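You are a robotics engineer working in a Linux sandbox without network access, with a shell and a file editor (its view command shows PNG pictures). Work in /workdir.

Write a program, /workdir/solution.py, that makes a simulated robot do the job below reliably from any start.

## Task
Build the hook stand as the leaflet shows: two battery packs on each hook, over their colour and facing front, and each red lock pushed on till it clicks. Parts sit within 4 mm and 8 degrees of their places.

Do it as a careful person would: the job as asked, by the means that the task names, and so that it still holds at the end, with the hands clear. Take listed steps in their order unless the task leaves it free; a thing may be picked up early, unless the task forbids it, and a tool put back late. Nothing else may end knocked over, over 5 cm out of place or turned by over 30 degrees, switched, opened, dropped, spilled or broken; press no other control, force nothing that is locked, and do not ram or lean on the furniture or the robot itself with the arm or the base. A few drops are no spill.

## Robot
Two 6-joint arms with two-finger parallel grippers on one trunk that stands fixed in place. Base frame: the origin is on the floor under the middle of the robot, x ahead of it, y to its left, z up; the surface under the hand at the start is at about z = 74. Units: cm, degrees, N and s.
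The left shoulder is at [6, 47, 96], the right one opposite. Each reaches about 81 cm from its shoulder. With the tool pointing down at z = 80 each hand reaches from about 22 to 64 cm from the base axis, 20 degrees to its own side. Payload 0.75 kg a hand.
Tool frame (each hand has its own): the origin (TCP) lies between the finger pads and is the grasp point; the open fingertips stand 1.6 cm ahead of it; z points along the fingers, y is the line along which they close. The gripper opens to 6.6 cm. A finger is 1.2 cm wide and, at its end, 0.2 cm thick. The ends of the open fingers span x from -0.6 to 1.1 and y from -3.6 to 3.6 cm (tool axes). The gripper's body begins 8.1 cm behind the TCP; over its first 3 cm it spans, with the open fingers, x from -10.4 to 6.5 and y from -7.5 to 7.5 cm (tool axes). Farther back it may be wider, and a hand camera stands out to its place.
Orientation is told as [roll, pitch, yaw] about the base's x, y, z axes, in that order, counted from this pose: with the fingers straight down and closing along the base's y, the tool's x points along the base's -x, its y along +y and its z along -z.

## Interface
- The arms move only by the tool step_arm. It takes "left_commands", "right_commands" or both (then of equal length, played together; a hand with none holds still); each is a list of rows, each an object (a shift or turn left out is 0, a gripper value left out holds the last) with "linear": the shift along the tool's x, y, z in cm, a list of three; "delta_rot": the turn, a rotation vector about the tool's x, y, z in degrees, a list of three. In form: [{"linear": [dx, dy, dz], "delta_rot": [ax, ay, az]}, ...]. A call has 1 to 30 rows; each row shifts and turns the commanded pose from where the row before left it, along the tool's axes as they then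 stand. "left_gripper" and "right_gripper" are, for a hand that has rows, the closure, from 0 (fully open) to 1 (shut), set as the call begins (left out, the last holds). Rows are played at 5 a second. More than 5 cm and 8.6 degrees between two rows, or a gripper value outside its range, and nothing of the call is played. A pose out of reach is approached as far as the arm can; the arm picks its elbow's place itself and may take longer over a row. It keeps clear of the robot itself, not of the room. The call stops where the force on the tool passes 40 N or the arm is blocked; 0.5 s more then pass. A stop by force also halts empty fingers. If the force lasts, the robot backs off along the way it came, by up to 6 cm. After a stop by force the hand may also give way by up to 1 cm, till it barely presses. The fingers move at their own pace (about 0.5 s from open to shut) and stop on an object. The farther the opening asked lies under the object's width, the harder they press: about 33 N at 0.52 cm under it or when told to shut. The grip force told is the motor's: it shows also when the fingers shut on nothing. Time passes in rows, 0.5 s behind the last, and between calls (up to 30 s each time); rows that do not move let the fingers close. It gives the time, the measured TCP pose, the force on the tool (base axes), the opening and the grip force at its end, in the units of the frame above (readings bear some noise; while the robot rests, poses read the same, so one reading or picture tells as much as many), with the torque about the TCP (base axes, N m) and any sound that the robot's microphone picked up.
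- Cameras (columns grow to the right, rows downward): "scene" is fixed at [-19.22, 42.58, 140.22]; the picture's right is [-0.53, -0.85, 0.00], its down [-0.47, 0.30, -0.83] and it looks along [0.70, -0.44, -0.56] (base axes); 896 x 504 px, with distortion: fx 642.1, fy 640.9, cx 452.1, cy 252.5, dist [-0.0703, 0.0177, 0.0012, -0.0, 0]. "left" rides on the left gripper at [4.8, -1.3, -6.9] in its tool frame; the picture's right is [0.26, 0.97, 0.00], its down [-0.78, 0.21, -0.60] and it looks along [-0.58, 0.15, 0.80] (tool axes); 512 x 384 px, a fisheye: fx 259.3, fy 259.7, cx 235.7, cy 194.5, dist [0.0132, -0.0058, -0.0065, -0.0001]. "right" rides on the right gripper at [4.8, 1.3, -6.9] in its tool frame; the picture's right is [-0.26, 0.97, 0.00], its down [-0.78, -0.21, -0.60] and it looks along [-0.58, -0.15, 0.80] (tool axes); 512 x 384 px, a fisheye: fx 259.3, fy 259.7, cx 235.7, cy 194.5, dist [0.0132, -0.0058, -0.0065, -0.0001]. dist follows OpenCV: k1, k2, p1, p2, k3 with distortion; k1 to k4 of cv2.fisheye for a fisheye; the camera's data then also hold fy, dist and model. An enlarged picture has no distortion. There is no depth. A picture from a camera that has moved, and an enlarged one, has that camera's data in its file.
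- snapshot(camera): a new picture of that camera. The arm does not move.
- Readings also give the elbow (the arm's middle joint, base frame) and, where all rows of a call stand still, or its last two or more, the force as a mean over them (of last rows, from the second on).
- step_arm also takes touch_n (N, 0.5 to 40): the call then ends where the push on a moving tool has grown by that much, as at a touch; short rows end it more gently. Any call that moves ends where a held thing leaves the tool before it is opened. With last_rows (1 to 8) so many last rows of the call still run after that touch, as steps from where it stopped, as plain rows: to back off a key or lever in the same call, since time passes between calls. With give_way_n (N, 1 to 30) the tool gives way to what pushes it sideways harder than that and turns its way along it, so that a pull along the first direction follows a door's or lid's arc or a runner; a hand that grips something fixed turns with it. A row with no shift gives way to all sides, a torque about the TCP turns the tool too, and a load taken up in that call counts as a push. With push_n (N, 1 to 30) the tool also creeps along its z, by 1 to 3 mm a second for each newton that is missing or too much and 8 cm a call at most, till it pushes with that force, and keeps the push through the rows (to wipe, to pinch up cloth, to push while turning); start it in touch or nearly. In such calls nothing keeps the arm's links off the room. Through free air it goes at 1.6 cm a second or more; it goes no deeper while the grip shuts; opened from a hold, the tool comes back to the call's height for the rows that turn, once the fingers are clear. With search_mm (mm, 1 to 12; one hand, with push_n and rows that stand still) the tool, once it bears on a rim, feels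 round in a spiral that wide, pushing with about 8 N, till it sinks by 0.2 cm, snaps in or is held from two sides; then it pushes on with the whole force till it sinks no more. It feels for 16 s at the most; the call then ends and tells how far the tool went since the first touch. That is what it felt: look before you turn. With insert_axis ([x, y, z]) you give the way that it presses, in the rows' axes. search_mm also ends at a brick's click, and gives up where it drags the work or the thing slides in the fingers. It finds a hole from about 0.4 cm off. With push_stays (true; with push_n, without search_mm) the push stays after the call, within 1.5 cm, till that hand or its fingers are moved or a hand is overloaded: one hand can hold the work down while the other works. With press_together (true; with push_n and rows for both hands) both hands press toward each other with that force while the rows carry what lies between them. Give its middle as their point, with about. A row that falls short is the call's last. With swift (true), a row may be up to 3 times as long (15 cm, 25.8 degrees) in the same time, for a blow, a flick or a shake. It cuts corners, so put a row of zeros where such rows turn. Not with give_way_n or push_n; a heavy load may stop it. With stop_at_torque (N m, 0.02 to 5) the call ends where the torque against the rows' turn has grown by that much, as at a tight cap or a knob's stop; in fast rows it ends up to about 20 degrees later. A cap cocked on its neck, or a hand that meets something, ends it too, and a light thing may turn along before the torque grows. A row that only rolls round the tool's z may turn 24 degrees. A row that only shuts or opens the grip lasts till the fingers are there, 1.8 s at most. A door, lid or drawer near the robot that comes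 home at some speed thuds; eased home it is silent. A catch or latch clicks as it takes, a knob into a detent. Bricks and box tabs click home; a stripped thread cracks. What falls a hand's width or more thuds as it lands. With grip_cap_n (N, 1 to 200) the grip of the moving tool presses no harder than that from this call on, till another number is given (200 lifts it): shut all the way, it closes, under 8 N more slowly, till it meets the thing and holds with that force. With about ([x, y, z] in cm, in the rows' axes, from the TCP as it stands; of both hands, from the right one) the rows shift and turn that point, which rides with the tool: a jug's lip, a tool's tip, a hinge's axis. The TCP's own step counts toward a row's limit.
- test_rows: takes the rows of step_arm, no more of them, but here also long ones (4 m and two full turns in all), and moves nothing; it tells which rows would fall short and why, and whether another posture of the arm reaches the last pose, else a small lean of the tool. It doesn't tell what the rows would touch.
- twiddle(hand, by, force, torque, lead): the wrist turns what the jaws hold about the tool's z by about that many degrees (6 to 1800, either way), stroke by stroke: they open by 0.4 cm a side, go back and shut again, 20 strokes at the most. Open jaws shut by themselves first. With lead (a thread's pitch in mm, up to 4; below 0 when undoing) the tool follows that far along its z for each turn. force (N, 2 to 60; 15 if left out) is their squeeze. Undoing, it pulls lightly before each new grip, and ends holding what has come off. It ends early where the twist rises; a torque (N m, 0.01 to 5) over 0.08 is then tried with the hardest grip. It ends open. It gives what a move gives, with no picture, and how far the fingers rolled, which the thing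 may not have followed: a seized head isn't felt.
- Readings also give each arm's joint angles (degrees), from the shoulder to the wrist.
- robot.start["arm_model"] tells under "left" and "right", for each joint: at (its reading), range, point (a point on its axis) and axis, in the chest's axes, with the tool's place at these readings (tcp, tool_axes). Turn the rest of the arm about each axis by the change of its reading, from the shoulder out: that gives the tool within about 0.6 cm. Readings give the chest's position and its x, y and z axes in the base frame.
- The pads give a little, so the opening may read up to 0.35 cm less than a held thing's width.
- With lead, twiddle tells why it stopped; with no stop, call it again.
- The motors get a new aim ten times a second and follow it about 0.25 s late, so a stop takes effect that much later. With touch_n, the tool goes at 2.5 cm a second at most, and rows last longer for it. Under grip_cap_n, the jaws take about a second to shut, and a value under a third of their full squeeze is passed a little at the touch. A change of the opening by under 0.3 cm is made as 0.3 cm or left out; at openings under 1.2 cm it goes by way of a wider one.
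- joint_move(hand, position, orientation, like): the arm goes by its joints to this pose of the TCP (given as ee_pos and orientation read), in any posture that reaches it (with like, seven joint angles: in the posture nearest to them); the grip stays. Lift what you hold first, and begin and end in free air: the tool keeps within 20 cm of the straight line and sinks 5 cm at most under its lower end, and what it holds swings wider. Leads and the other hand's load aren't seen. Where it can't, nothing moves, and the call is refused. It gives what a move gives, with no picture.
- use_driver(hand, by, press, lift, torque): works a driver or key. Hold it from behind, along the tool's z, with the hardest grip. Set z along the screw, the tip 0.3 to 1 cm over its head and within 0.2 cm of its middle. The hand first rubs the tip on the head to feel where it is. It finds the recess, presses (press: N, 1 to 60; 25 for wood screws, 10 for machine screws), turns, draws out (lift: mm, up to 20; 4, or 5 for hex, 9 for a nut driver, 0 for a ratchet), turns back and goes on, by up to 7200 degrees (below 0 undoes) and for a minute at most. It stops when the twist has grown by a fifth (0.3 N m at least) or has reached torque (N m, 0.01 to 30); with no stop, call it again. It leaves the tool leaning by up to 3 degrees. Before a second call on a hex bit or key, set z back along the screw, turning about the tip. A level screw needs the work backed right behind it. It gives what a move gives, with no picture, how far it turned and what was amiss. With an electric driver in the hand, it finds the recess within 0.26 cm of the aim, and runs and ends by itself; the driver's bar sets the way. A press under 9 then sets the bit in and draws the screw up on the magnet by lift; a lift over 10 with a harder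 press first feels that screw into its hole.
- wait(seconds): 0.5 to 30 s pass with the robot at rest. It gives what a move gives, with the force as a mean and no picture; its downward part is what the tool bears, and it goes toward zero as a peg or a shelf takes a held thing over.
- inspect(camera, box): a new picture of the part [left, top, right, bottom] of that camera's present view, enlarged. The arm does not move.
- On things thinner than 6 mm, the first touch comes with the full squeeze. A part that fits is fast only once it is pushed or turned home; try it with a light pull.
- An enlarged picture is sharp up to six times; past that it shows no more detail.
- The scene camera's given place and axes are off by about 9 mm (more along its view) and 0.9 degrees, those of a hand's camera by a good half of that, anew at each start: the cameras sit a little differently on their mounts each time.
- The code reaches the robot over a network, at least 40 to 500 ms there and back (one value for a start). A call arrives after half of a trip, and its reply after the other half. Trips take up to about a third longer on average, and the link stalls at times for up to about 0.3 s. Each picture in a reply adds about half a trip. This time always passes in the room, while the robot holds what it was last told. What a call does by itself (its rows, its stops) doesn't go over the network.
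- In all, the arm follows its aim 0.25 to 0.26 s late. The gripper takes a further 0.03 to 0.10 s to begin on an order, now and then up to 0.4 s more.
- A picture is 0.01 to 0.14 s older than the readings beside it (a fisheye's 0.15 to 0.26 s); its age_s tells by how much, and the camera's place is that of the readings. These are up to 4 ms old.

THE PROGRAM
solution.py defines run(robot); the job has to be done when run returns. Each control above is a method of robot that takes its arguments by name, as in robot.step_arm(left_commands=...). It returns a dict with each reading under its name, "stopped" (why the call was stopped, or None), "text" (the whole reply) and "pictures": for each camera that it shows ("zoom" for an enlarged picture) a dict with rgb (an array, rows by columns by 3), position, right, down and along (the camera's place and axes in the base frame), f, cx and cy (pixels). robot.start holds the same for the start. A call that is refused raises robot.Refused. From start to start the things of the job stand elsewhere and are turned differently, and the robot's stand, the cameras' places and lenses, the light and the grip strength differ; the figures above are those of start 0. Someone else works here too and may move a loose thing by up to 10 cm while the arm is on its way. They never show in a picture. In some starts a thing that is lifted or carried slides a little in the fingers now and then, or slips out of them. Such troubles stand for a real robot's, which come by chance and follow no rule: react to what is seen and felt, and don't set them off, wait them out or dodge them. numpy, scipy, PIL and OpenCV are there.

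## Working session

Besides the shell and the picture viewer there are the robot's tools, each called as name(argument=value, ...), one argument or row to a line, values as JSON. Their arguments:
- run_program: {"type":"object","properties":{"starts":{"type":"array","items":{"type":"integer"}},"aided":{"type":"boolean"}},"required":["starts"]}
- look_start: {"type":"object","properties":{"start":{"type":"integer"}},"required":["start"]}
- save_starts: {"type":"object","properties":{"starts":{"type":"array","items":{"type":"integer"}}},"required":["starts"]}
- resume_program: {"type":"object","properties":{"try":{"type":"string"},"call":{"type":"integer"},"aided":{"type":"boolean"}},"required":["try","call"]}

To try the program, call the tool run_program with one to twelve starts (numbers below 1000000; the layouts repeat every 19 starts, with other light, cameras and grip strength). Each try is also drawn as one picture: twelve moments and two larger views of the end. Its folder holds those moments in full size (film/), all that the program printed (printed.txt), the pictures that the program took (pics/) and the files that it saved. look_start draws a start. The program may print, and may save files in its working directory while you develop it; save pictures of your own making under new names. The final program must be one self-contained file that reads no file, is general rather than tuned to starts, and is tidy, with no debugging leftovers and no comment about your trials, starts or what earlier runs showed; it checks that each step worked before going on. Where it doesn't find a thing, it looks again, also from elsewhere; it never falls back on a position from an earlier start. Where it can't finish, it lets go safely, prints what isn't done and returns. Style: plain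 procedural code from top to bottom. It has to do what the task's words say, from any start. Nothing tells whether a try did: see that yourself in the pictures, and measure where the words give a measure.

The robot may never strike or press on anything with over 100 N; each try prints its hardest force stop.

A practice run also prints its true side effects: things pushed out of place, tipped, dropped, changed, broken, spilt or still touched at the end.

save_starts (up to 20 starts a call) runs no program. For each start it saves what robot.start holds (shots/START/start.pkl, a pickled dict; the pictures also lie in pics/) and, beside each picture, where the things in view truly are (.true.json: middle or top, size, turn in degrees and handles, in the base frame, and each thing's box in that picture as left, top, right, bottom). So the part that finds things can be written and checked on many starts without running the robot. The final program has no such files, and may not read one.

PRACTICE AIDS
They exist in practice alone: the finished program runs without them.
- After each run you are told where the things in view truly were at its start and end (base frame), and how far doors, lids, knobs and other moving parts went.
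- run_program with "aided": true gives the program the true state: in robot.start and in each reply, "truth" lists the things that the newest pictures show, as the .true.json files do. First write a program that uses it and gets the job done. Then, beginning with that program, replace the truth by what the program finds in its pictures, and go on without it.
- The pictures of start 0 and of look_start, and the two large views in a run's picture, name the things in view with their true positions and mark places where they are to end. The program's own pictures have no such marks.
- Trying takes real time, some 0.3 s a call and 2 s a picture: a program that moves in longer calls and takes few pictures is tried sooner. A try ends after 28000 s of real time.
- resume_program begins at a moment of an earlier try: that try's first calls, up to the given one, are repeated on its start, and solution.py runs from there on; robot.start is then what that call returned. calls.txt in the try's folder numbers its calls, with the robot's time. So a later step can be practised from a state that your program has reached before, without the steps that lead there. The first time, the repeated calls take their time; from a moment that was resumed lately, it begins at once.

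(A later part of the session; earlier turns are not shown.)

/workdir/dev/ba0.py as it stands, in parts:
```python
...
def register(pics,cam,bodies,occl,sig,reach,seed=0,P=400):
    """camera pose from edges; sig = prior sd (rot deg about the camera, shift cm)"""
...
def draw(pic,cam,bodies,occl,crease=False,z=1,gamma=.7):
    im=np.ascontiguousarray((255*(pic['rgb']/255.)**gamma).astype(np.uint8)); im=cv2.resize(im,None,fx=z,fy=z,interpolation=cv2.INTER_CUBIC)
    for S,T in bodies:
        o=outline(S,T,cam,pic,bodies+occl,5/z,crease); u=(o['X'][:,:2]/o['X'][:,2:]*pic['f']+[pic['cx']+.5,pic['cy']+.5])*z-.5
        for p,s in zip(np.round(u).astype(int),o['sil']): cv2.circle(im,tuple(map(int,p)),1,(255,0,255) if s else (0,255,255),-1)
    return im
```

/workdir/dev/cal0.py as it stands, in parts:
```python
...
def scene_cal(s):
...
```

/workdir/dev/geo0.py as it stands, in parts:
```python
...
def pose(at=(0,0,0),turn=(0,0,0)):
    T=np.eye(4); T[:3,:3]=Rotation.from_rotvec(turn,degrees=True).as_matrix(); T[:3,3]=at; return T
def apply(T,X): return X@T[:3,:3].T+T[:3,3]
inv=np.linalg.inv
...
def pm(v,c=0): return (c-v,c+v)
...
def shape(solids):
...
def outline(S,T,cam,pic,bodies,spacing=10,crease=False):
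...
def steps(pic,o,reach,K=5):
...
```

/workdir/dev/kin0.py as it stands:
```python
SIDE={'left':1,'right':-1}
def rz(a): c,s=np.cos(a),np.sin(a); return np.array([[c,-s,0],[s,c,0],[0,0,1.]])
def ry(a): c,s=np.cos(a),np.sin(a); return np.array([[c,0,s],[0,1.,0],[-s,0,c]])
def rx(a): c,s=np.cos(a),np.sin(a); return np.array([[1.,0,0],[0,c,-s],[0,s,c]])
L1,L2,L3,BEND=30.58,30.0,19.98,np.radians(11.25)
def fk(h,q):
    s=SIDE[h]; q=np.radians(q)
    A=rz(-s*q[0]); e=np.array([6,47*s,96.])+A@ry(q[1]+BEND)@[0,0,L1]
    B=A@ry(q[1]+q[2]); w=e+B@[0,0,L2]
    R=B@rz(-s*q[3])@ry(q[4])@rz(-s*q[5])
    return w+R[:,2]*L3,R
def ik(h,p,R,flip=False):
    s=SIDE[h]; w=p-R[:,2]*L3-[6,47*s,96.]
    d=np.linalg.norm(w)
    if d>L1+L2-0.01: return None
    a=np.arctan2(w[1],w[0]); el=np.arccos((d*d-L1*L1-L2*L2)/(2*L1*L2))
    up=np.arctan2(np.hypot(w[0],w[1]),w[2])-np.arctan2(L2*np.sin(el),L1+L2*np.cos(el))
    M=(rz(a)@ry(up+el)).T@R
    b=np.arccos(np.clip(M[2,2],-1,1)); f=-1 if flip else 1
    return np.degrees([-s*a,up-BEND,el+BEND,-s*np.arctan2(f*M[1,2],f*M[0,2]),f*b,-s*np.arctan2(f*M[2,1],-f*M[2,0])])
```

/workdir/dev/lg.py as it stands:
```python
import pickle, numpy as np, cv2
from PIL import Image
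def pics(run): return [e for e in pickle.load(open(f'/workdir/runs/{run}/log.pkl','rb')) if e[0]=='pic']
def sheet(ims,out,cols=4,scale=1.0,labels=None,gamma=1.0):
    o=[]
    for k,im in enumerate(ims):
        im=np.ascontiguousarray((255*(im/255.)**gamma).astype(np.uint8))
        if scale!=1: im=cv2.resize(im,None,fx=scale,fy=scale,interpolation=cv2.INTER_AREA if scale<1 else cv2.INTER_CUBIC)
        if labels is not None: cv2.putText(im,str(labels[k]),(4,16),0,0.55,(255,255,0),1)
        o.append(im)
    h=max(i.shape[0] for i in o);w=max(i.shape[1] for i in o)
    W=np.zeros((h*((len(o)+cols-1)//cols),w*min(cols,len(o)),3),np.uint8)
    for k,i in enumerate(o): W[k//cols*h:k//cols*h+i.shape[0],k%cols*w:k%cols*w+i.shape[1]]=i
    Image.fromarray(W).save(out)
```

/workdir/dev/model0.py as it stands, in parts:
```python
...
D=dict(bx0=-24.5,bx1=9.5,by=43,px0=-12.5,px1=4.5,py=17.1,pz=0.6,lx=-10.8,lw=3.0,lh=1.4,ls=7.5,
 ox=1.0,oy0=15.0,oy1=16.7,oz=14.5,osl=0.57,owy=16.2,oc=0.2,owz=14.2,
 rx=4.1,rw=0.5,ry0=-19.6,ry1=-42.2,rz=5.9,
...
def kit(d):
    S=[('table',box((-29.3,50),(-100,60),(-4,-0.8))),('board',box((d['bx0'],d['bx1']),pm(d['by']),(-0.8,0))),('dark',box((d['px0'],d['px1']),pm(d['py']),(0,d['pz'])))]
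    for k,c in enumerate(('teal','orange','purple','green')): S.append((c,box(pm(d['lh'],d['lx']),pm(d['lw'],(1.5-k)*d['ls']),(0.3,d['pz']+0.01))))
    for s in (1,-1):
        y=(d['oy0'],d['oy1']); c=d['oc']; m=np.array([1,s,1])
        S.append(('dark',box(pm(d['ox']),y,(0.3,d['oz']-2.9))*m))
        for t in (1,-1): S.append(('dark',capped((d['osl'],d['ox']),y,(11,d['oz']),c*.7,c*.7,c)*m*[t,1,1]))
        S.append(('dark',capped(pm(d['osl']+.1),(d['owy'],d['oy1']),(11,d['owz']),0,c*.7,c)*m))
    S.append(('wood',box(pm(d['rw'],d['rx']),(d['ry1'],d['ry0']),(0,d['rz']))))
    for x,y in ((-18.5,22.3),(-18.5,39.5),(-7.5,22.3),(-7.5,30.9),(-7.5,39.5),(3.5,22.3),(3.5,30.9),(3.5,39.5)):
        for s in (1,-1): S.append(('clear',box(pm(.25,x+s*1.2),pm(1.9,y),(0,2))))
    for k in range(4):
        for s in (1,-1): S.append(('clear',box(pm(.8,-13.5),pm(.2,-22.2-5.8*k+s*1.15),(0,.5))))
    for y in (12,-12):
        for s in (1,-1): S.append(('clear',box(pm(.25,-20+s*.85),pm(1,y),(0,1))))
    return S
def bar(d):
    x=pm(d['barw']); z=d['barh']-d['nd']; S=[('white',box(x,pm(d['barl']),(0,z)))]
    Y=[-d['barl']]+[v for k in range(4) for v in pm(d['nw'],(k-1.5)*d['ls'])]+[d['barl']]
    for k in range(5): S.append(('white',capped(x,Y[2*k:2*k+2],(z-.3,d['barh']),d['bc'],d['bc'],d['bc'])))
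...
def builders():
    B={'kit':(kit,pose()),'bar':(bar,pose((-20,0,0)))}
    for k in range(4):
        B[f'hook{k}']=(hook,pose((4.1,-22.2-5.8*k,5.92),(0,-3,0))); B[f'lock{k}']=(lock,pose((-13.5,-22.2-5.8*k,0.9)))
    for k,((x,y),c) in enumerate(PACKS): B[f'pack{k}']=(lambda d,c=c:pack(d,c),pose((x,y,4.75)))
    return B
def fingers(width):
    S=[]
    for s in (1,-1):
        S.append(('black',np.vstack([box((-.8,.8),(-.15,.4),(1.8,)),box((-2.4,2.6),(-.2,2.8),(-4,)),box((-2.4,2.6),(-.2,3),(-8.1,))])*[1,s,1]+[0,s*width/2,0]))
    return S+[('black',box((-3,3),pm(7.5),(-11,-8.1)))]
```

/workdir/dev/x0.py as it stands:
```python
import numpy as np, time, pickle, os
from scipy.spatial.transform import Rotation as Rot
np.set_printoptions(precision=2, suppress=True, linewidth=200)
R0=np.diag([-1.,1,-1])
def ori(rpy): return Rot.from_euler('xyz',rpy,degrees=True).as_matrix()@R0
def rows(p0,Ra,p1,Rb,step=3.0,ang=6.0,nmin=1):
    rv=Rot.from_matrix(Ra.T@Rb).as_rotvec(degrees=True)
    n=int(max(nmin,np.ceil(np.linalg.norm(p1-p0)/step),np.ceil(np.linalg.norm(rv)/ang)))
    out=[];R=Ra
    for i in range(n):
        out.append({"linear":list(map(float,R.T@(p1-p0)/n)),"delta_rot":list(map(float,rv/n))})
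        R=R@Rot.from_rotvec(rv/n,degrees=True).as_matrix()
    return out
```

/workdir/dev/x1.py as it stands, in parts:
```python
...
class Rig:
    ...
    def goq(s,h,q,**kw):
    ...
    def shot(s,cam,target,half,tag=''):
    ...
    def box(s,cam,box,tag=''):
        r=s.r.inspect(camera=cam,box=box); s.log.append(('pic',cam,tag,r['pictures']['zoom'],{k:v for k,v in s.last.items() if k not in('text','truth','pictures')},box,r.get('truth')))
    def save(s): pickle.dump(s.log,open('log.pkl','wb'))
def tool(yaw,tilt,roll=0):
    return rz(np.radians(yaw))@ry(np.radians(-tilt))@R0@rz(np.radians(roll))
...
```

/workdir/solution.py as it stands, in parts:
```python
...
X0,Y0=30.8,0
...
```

View /tmp/a.png

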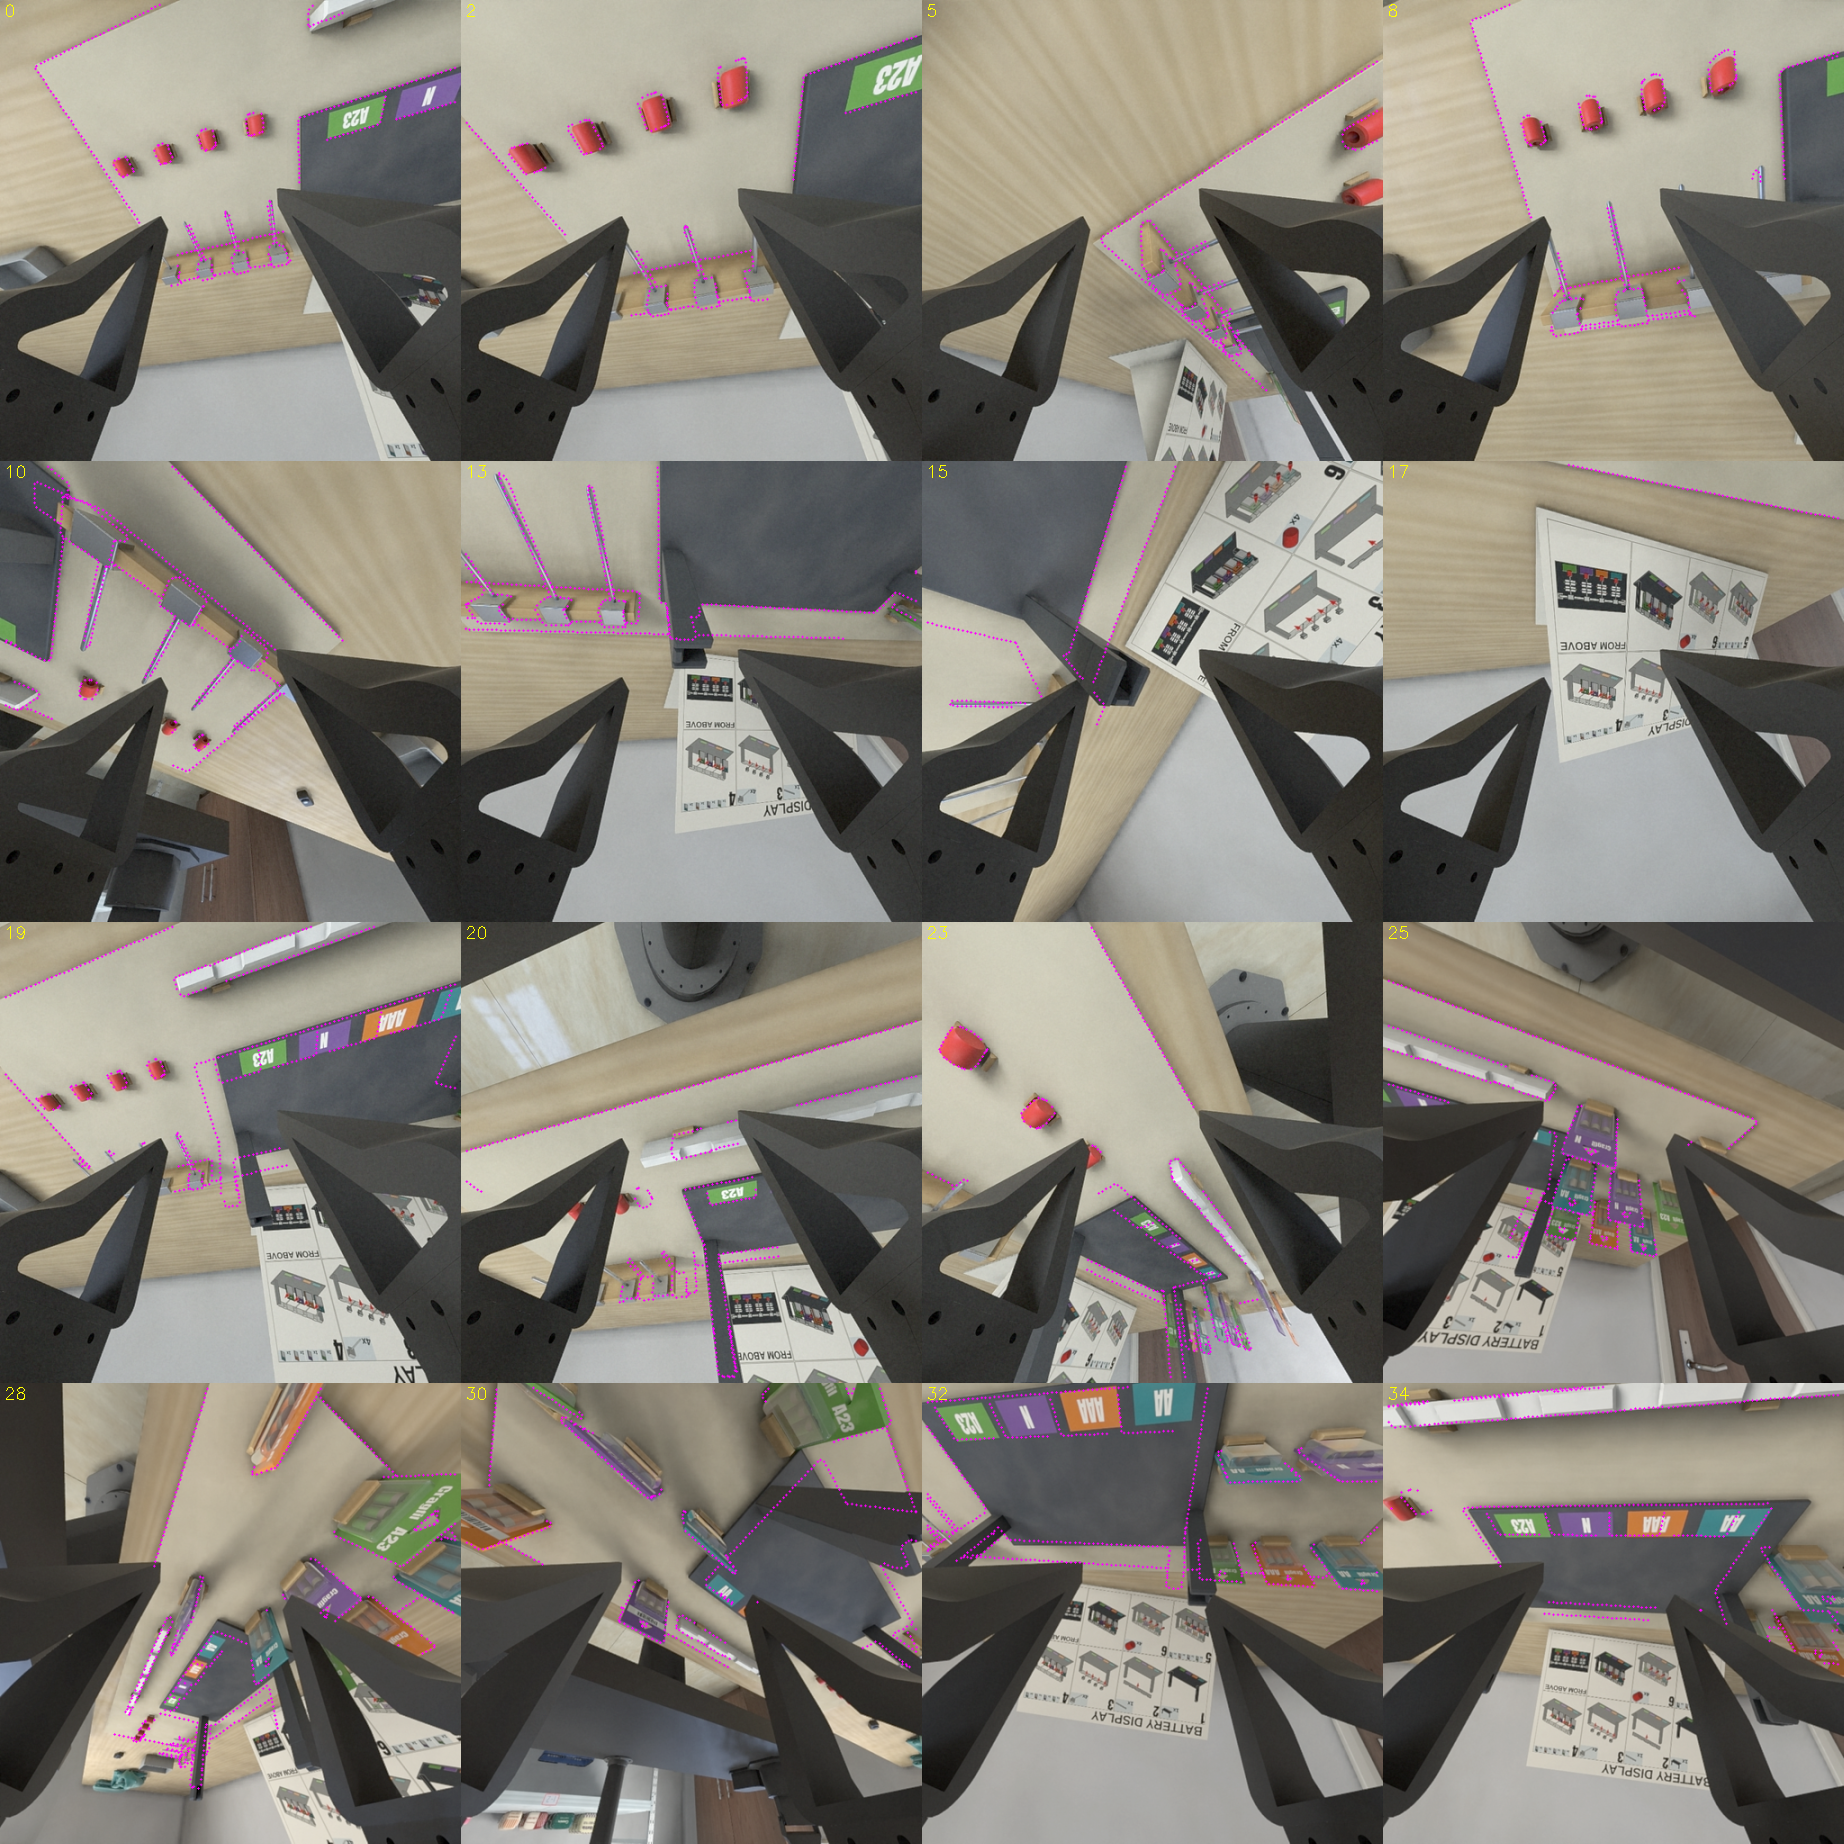

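```bash
cd /workdir
cat dev/x0.py dev/kin0.py dev/x1.py > solution.py; cat >> solution.py <<'E'
def run(robot):
    g=Rig(robot)
    L=[t['centre'] for t in robot.start['truth'] if t['name']=='stop lock']
    X0=L[0][0]-6.5; Y0=round((max(l[1] for l in L)+22.2)/5)*5
    g.log.append(('info',X0,Y0,robot.start['truth']))
    rng=np.random.default_rng(int(X0*10+Y0+100))
    park=lambda h:[-10,-25,120,0,80,0]
    for h in ('left','right'): g.goq(h,park(h))
    for t,half in (([20,0,0],45),([20,16,8],9),([20,-16,8],9),([10,8,0],7),([10,-8,0],7),([20,16,15],3),([20,-16,15],3),([21,-26,4],6),([21,-37,4],6),([6.5,-31,1],8),([0,8,2],7),([0,-8,2],7),([8,24,4],8),([8,38,4],8),([23,31,4],9)):
        g.shot('scene',np.array(t)+[X0,Y0,74.8],half,'scene')
    for h in ('left','right'):
        s=SIDE[h]; n=0
        while n<16:
            p=np.array([X0+rng.uniform(-10,10),Y0+s*rng.uniform(-8,30),rng.uniform(90,102)])
            if p[0]>X0+3: p[2]=max(p[2],97)
            R=tool(-s*rng.uniform(-15,60),rng.uniform(-10,45),0); yaw=np.degrees(np.arctan2(-R[1,0],-R[0,0]))
            R=R@rz(np.radians(yaw+rng.uniform(-40,40)))
            q=ik(h,p,R)
            if q is None or q[2]<35 or abs(q[3])>60 or q[4]<15 or q[4]>110: continue
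            n+=1
            g.goq(h,q); g.box(h,[0,0,470,384],'wide')
            if n%4==0:
                for k in range(3):
                    q=q+rng.normal(size=6)*1.3; g.goq(h,q); g.box(h,[0,0,470,384],'wide')
        g.goq(h,ik(h,np.array([X0+3,Y0+s*20,95.]),tool(0,0,0)) if ik(h,np.array([X0+3,Y0+s*20,95.]),tool(0,0,0)) is not None else q)
        for c in (0,0.4,0.75,1):
            g.last=robot.step_arm(**{h+'_commands':[{}]*4,h+'_gripper':c}); g.box(h,[60,120,420,384],'finger')
        g.goq(h,park(h))
    g.save()
E
sed -i "s/^        print('goq'.*$//" solution.py
```

```text
(no output)
```

run_program(
  starts=[0,7,11,15],
  aided=true,
)

```text
start 0: the program ran to its end; ended at 224 s after 153 calls; force stops 0; side effects: none; picture: runs/005_start0/film.png
truly, at the start (base frame, cm): notched crossbar middle [35.8, -5.0, 76.3], turned -90.0 degrees; display hook middle [55.3, -27.2, 79.5], turned -90.0 degrees; battery pack middle [59.3, 34.5, 79.5], turned -90.0 degrees; battery pack middle [48.3, 17.3, 79.5], turned -90.0 degrees; display hook middle [55.3, -33.0, 79.5], turned -90.0 degrees; battery pack middle [59.3, 25.9, 79.5], turned -90.0 degrees; battery pack middle [37.3, 34.5, 79.5], turned -90.0 degrees; display hook middle [55.3, -38.8, 79.5], turned -90.0 degrees; battery pack middle [48.3, 25.9, 79.5], turned -90.0 degrees; battery pack middle [37.3, 17.3, 79.5], turned -90.0 degrees; display hook middle [55.3, -44.6, 79.5], turned -90.0 degrees; battery pack middle [59.3, 17.3, 79.5], turned -90.0 degrees; battery pack middle [48.3, 34.5, 79.5], turned -90.0 degrees; stop lock middle [42.3, -27.2, 75.7], turned -90.0 degrees; stop lock middle [42.3, -33.0, 75.7], turned -90.0 degrees; stop lock middle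 [42.3, -38.8, 75.7], turned -90.0 degrees
truly, at the end (base frame, cm): notched crossbar middle [35.8, -5.0, 76.3], turned -90.0 degrees; display hook middle [55.3, -27.2, 79.5], turned -90.0 degrees; battery pack middle [59.3, 34.5, 79.5], turned -90.0 degrees; battery pack middle [48.3, 17.3, 79.5], turned -90.0 degrees; display hook middle [55.3, -33.0, 79.5], turned -90.0 degrees; battery pack middle [59.3, 25.9, 79.5], turned -90.0 degrees; battery pack middle [37.3, 34.5, 79.5], turned -90.0 degrees; display hook middle [55.3, -38.8, 79.5], turned -90.0 degrees; battery pack middle [48.3, 25.9, 79.5], turned -90.0 degrees; battery pack middle [37.3, 17.3, 79.5], turned -90.0 degrees; display hook middle [55.3, -44.6, 79.5], turned -90.0 degrees; battery pack middle [59.3, 17.3, 79.5], turned -90.0 degrees; battery pack middle [48.3, 34.5, 79.5], turned -90.0 degrees; stop lock middle [42.3, -27.2, 75.7], turned -90.0 degrees; stop lock middle [42.3, -33.0, 75.7], turned -90.0 degrees; stop lock middle [42.3, -38.8, 75.7], turned -90.0 degrees

start 7: the program ran to its end; ended at 238 s after 154 calls; force stops 0; side effects: none; picture: runs/005_start7/film.png
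truly, at the start (base frame, cm): notched crossbar middle [33.3, -0.2, 76.3], turned 86.0 degrees; display hook middle [55.3, -17.2, 79.5], turned -90.0 degrees; battery pack middle [59.3, 44.5, 79.5], turned -90.0 degrees; battery pack middle [48.3, 27.3, 79.5], turned -90.0 degrees; display hook middle [55.3, -23.0, 79.5], turned -90.0 degrees; battery pack middle [59.3, 37.5, 79.5], turned -90.0 degrees; battery pack middle [37.3, 44.5, 79.5], turned -90.0 degrees; display hook middle [55.3, -28.8, 79.5], turned -90.0 degrees; battery pack middle [48.3, 35.9, 79.5], turned -90.0 degrees; battery pack middle [37.3, 27.3, 79.5], turned -90.0 degrees; display hook middle [55.3, -34.6, 79.5], turned -90.0 degrees; battery pack middle [59.3, 27.3, 79.5], turned -90.0 degrees; battery pack middle [48.3, 44.5, 79.5], turned -90.0 degrees; stop lock middle [42.3, -17.2, 75.7], turned -90.0 degrees; stop lock middle [42.3, -23.0, 75.7], turned -90.0 degrees; stop lock middle [42.3, -28.8, 75.7], turned -90.0 degrees
truly, at the end (base frame, cm): notched crossbar middle [33.3, -0.2, 76.3], turned 86.0 degrees; display hook middle [55.3, -17.2, 79.5], turned -90.0 degrees; battery pack middle [59.3, 44.5, 79.5], turned -90.0 degrees; battery pack middle [48.3, 27.3, 79.5], turned -90.0 degrees; display hook middle [55.3, -23.0, 79.5], turned -90.0 degrees; battery pack middle [59.3, 37.5, 79.5], turned -90.0 degrees; battery pack middle [37.3, 44.5, 79.5], turned -90.0 degrees; display hook middle [55.3, -28.8, 79.5], turned -90.0 degrees; battery pack middle [48.3, 35.9, 79.5], turned -90.0 degrees; battery pack middle [37.3, 27.3, 79.5], turned -90.0 degrees; display hook middle [55.3, -34.6, 79.5], turned -90.0 degrees; battery pack middle [59.3, 27.3, 79.5], turned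 -90.0 degrees; battery pack middle [48.3, 44.5, 79.5], turned -90.0 degrees; stop lock middle [42.3, -17.2, 75.7], turned -90.0 degrees; stop lock middle [42.3, -23.0, 75.7], turned -90.0 degrees; stop lock middle [42.3, -28.8, 75.7], turned -90.0 degrees

start 11: the program ran to its end; ended at 233 s after 155 calls; force stops 0; side effects: none; picture: runs/005_start11/film.png
truly, at the start (base frame, cm): notched crossbar middle [30.8, -5.0, 76.3], turned -90.0 degrees; display hook middle [50.3, -27.2, 79.5], turned -90.0 degrees; battery pack middle [54.3, 34.5, 79.5], turned -90.0 degrees; battery pack middle [43.3, 17.3, 79.5], turned -90.0 degrees; display hook middle [50.3, -33.0, 79.5], turned -90.0 degrees; battery pack middle [54.3, 25.9, 79.5], turned -90.0 degrees; battery pack middle [32.3, 34.5, 79.5], turned -90.0 degrees; display hook middle [50.3, -38.8, 79.5], turned -90.0 degrees; battery pack middle [43.3, 25.9, 79.5], turned -90.0 degrees; battery pack middle [32.3, 17.3, 79.5], turned -90.0 degrees; display hook middle [50.3, -44.6, 79.5], turned -90.0 degrees; battery pack middle [54.3, 17.3, 79.5], turned -90.0 degrees; battery pack middle [43.3, 34.5, 79.5], turned -90.0 degrees; stop lock middle [37.3, -27.2, 75.7], turned -90.0 degrees; stop lock middle [37.3, -33.0, 75.7], turned -90.0 degrees; stop lock middle [37.3, -38.8, 75.7], turned -90.0 degrees
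truly, at the end (base frame, cm): notched crossbar middle [30.8, -5.0, 76.3], turned -90.0 degrees; display hook middle [50.3, -27.2, 79.5], turned -90.0 degrees; battery pack middle [54.3, 34.5, 79.5], turned -90.0 degrees; battery pack middle [43.3, 17.3, 79.5], turned -90.0 degrees; display hook middle [50.3, -33.0, 79.5], turned -90.0 degrees; battery pack middle [54.3, 25.9, 79.5], turned -90.0 degrees; battery pack middle [32.3, 34.5, 79.5], turned -90.0 degrees; display hook middle [50.3, -38.8, 79.5], turned -90.0 degrees; battery pack middle [43.3, 25.9, 79.5], turned -90.0 degrees; battery pack middle [32.3, 17.3, 79.5], turned -90.0 degrees; display hook middle [50.3, -44.6, 79.5], turned -90.0 degrees; battery pack middle [54.3, 17.3, 79.5], turned -90.0 degrees; battery pack middle [43.3, 34.5, 79.5], turned -90.0 degrees; stop lock middle [37.3, -27.2, 75.7], turned -90.0 degrees; stop lock middle [37.3, -33.0, 75.7], turned -90.0 degrees; stop lock middle [37.3, -38.8, 75.7], turned -90.0 degrees

start 15: the program ran to its end; ended at 246 s after 155 calls; force stops 0; side effects: none; picture: runs/005_start15/film.png
truly, at the start (base frame, cm): notched crossbar middle [30.8, 5.0, 76.3], turned -90.0 degrees; display hook middle [50.3, -17.2, 79.5], turned -90.0 degrees; battery pack middle [54.3, 44.5, 79.5], turned -90.0 degrees; battery pack middle [43.3, 27.3, 79.5], turned -90.0 degrees; display hook middle [50.3, -23.0, 79.5], turned -90.0 degrees; battery pack middle [54.3, 35.9, 79.5], turned -90.0 degrees; battery pack middle [32.3, 44.5, 79.5], turned -90.0 degrees; display hook middle [50.3, -28.8, 79.5], turned -90.0 degrees; battery pack middle [43.3, 35.9, 79.5], turned -90.0 degrees; battery pack middle [32.3, 27.3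, 79.5], turned -90.0 degrees; display hook middle [50.3, -34.6, 79.5], turned -90.0 degrees; battery pack middle [54.3, 27.3, 79.5], turned -90.0 degrees; battery pack middle [43.3, 44.5, 79.5], turned -90.0 degrees; stop lock middle [37.3, -17.2, 75.7], turned -90.0 degrees; stop lock middle [37.3, -23.0, 75.7], turned -90.0 degrees; stop lock middle [37.3, -28.8, 75.7], turned -90.0 degrees
truly, at the end (base frame, cm): notched crossbar middle [30.8, 5.0, 76.3], turned -90.0 degrees; display hook middle [50.3, -17.2, 79.5], turned -90.0 degrees; battery pack middle [54.3, 44.5, 79.5], turned -90.0 degrees; battery pack middle [43.3, 27.3, 79.5], turned -90.0 degrees; display hook middle [50.3, -23.0, 79.5], turned -90.0 degrees; battery pack middle [54.3, 35.9, 79.5], turned -90.0 degrees; battery pack middle [32.3, 44.5, 79.5], turned -90.0 degrees; display hook middle [50.3, -28.8, 79.5], turned -90.0 degrees; battery pack middle [43.3, 35.9, 79.5], turned -90.0 degrees; battery pack middle [32.3, 27.3, 79.5], turned -90.0 degrees; display hook middle [50.3, -34.6, 79.5], turned -90.0 degrees; battery pack middle [54.3, 27.3, 79.5], turned -90.0 degrees; battery pack middle [43.3, 44.5, 79.5], turned -90.0 degrees; stop lock middle [37.3, -17.2, 75.7], turned -90.0 degrees; stop lock middle [37.3, -23.0, 75.7], turned -90.0 degrees; stop lock middle [37.3, -28.8, 75.7], turned -90.0 degrees
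```

```bash
cd /workdir; python3 - <<'E'
s=open('dev/model0.py').read()
s=s.replace("""(-0.8,0))),('dark',box((d['px0']""","""(-0.8,0)))]
    return S+fixtures(d)
def stand(d):
    S=[('dark',box((d['px0']""").replace("""    S.append(('wood',box(pm(d['rw']""","""    return S
def fixtures(d):
    S=[]
    S.append(('wood',box(pm(d['rw']""").replace("B={'kit':(kit,pose()),","B={'kit':(kit,pose()),'stand':(stand,pose()),").replace("oz=14.5","oz=16.5").replace("owz=14.2","owz=16.2").replace("(11,d","(12,d")
open('dev/model0.py','w').write(s)
E
cat > dev/ba1.py <<'E'
from ba0 import *
from scipy.sparse import coo_matrix
import time
np.set_printoptions(precision=3,suppress=True,linewidth=170)
B=builders()
def world(d,poses): 
    return {n:(shape(B[n][0](d)),T) for n,T in poses.items()}
def adjust(d,groups,worlds,free,reach,s,crease=(),pose_sd=None,verbose=True):
    """groups: dict(cam, pics, world, rel(tool), skip); worlds: name->poses"""
    SH={n:shape(B[n][0](d)) for n in B}
    dV={n:{} for n in B}
    for k in free:
        d2=dict(d); d2[k]+=1e-3
        for n in B:
            v=(np.vstack([p for m,p in B[n][0](d2)])-SH[n]['V'])/1e-3
            if np.abs(v).max()>0: dV[n][k]=v
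    col={k:i for i,k in enumerate(free)}; prior=[1.0]*len(free)
    for gi,g in enumerate(groups): col[gi]=len(prior); prior+=[.05]*3+[3]*3
    for w in worlds:
        for n in B:
            sd=pose_sd(n); col[w,n]=len(prior); prior+=list(sd)
    N=len(prior); H=np.zeros((N,N)); b=np.zeros(N); F=shape(fingers(6.6)); st=[]
    for gi,g in enumerate(groups):
        W=worlds[g['world']]; cam=g['cam']; bodies=[(SH[n],W[n]) for n in W]+([(F,cam@g['rel'])] if 'rel' in g else []); q=[]
        for pic in g['pics']:
            for n in W:
                if n in g.get('skip',()): continue
                o=outline(SH[n],W[n],cam,pic,bodies,9,n.rstrip('0123456789') in crease)
                if not len(o['X']): continue
                u,nn,dd,w=steps(pic,o,reach); l=w*np.exp(-.5*(dd/s)**2); tot=l.sum(1)+.15; wt=l.sum(1)/tot; r=(l*dd).sum(1)/(l.sum(1)+1e-9)
                X=o['X']; G=o['N']*(pic['f']/X[:,2]/np.linalg.norm(o['N'][:,:2],axis=1))[:,None]
                M=inv(cam)@W[n]; Gb=G@M[:3,:3]; Xb=apply(inv(M),X)
                ij=SH[n]['ij'][o['e']]; t=o['t'][:,None]
                J=[-np.cross(X,G),-G,np.cross(Xb,Gb),Gb]+[((v[ij[:,0]]*(1-t)+v[ij[:,1]]*t)*Gb).sum(1)[:,None] for v in dV[n].values()]
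                I=list(range(col[gi],col[gi]+6))+list(range(col[g['world'],n],col[g['world'],n]+6))+[col[k] for k in dV[n]]
                J=np.hstack(J); var=0.5**2+(0.015*np.linalg.norm(G,axis=1))**2; ww=wt/var
                H[np.ix_(I,I)]+=J.T@(J*ww[:,None]); b[I]+=J.T@(ww*r); q.append(np.c_[wt,r])
        q=np.vstack(q); g['q']=q[:,0].mean(); g['rms']=np.sqrt((q[:,0]*q[:,1]**2).sum()/q[:,0].sum())
    C=inv(H+np.diag(1/np.array(prior)**2)); x=C@b
    for k in free: d[k]+=x[col[k]]
    for gi,g in enumerate(groups): v=x[col[gi]:col[gi]+6]; g['cam']=g['cam']@pose(v[3:],np.degrees(v[:3]))
    for w in worlds:
        for n in worlds[w]: v=x[col[w,n]:col[w,n]+6]; worlds[w][n]=worlds[w][n]@pose(v[3:],np.degrees(v[:3]))
    if verbose: print('reach',reach,'q',np.round([g['q'] for g in groups][:8],2),'rms',np.round([g['rms'] for g in groups][:8],2))
    return {k:np.sqrt(C[col[k],col[k]]) for k in free}
def tool_of(r,h):
    T=np.eye(4); T[:3,:3]=ori(r[h+'_orientation']); T[:3,3]=r[h+'_ee_pos']; return T
E
cat > /tmp/t.py <<'E'
import sys; sys.path.insert(0,'/workdir/dev')
from ba1 import *
from cal0 import scene_cal
d=dict(D); groups=[];worlds={}
for s in (0,7,11,15):
    L=pickle.load(open(f'runs/005_start{s}/log.pkl','rb')); _,X0,Y0,tr=L[0]; K=pose((X0+20,Y0,74.8))
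    W={n:K@T for n,(f,T) in B.items()}
    if s==7: W['bar']=pose((33.3,-.2,74.8),(0,0,-4)); W['pack6']=W['pack6']@pose((0,1.6,0))
    worlds[s]=W
    P=[e[3] for e in L if e[0]=='pic' and e[1]=='scene']
    c,p,C,o=scene_cal(s); cam=np.eye(4); cam[:3,:3]=Rotation.from_matrix(C).as_matrix(); cam[:3,3]=p
    bodies=list(world(d,W).values())
    cam,q=register(P[:1],cam,bodies,[],np.array([.3]*3+[.5]*3),8)
    groups.append(dict(cam=cam,pics=P,world=s))
e=1e-5
def sd(n):
    if n=='stand': return [e,e,.003,.1,.1,e]
    if n.startswith('hook'): return [.003,.01,.003,.05,.02,.05]
    if n.startswith('pack'): return [e,.003,.003,.01,.01,e]
    if n=='bar': return [e,e,.003,.02,.02,e]
    return [e]*6
free=[k for k in d if k not in('oc','osl','owy','owz','bc','kc','kc2','tr','cone','barl','cw','ch','kr','kl','hb0','hf1','barw','barh','hw')]
for reach,s in ((40,15),(40,12),(30,8),(20,5),(15,4),(10,3),(8,2),(6,1.5),(6,1.5)):
    er=adjust(d,groups,worlds,free,reach,s,pose_sd=sd)
print({k:round(float(d[k]),2) for k in free})
for s,W in worlds.items():
    for n in ('stand','hook0','hook3','bar'): M=inv(W['kit'])@W[n]; print(s,n,M[:3,3],Rotation.from_matrix(M[:3,:3]).as_rotvec(degrees=True))
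for g in groups:
    for p in g['pics']: p.pop('F',None)
pickle.dump((d,groups,worlds),open('/tmp/ba_scene.pkl','wb'))
ims=[draw(groups[g]['pics'][i],groups[g]['cam'],list(world(d,worlds[groups[g]['world']]).values()),[]) for g,i in ((0,2),(0,6),(1,7),(1,1),(2,3),(3,7))]
sheet(ims,'/tmp/a.png',2,1)
E
python3 /tmp/t.py
```

```text
reach 40 q [0.85 0.86 0.76 0.85] rms [6.81 5.59 6.78 6.73]
reach 40 q [0.86 0.87 0.75 0.87] rms [3.38 3.39 4.41 2.46]
reach 30 q [0.85 0.86 0.71 0.86] rms [1.76 2.48 2.9  1.66]
reach 20 q [0.84 0.85 0.67 0.85] rms [1.22 1.75 2.04 1.19]
reach 15 q [0.83 0.85 0.65 0.84] rms [0.95 1.29 1.53 1.01]
reach 10 q [0.82 0.84 0.62 0.83] rms [0.86 1.13 1.29 0.95]
reach 8 q [0.8  0.81 0.57 0.81] rms [0.82 1.01 1.1  0.85]
reach 6 q [0.79 0.79 0.53 0.8 ] rms [0.79 0.9  0.93 0.73]
reach 6 q [0.79 0.8  0.54 0.79] rms [0.76 0.85 0.88 0.67]
{'bx0': -24.15, 'bx1': 9.62, 'by': 42.96, 'px0': -12.35, 'px1': 4.47, 'py': 16.92, 'pz': 0.76, 'lx': -10.78, 'lw': 2.95, 'lh': 1.42, 'ls': 7.41, 'ox': 1.01, 'oy0': 14.64, 'oy1': 16.8, 'oz': 16.8, 'rx': 3.66, 'rw': 0.48, 'ry0': -19.96, 'ry1': -42.1, 'rz': 5.45, 'nd': 0.57, 'nw': 1.36, 'hf0': -0.68, 'hb1': 0.96, 'ht': 0.12, 'hfz': -2.5, 'hbz': 0.06, 'pgz': -1.79, 'pgr': 0.2, 'tip': -8.65, 'ct': 0.11, 'hz0': 2.89, 'hz1': 4.15, 'hy': 1.25}
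0 stand [-0.628  0.095 -0.   ] [ 0.008 -0.007  0.004]
0 hook0 [  3.571 -22.401   5.6  ] [1.503 1.197 1.171]
0 hook3 [  3.495 -39.782   5.674] [1.33 0.79 1.62]
0 bar [-20.099   0.014  -0.002] [ 0.008 -0.007  0.072]
7 stand [-0.949  0.087 -0.   ] [-0.007 -0.029  0.235]
7 hook0 [  2.78  -22.22    5.962] [-0.279  0.96  -0.538]
7 hook3 [  2.876 -39.673   5.881] [-0.243 -3.138  0.263]
7 bar [-23.047  -5.118  -0.008] [ 0.004 -0.021 -3.453]
11 stand [-0.313  0.212 -0.   ] [-0.008 -0.002 -0.214]
11 hook0 [  3.512 -22.263   5.655] [1.961 1.595 1.235]
11 hook3 [  3.555 -39.674   5.69 ] [2.723 0.001 5.715]
11 bar [-19.835   0.094  -0.001] [-0.004 -0.002 -0.22 ]
15 stand [-0.377 -0.024  0.   ] [-0.006  0.004 -0.069]
15 hook0 [  3.689 -22.177   5.186] [ 0.433 -2.665 -0.196]
15 hook3 [  3.706 -39.652   5.136] [-0.778 -2.488  0.542]
15 bar [-19.8     0.      0.001] [-0.004  0.    -0.026]
```

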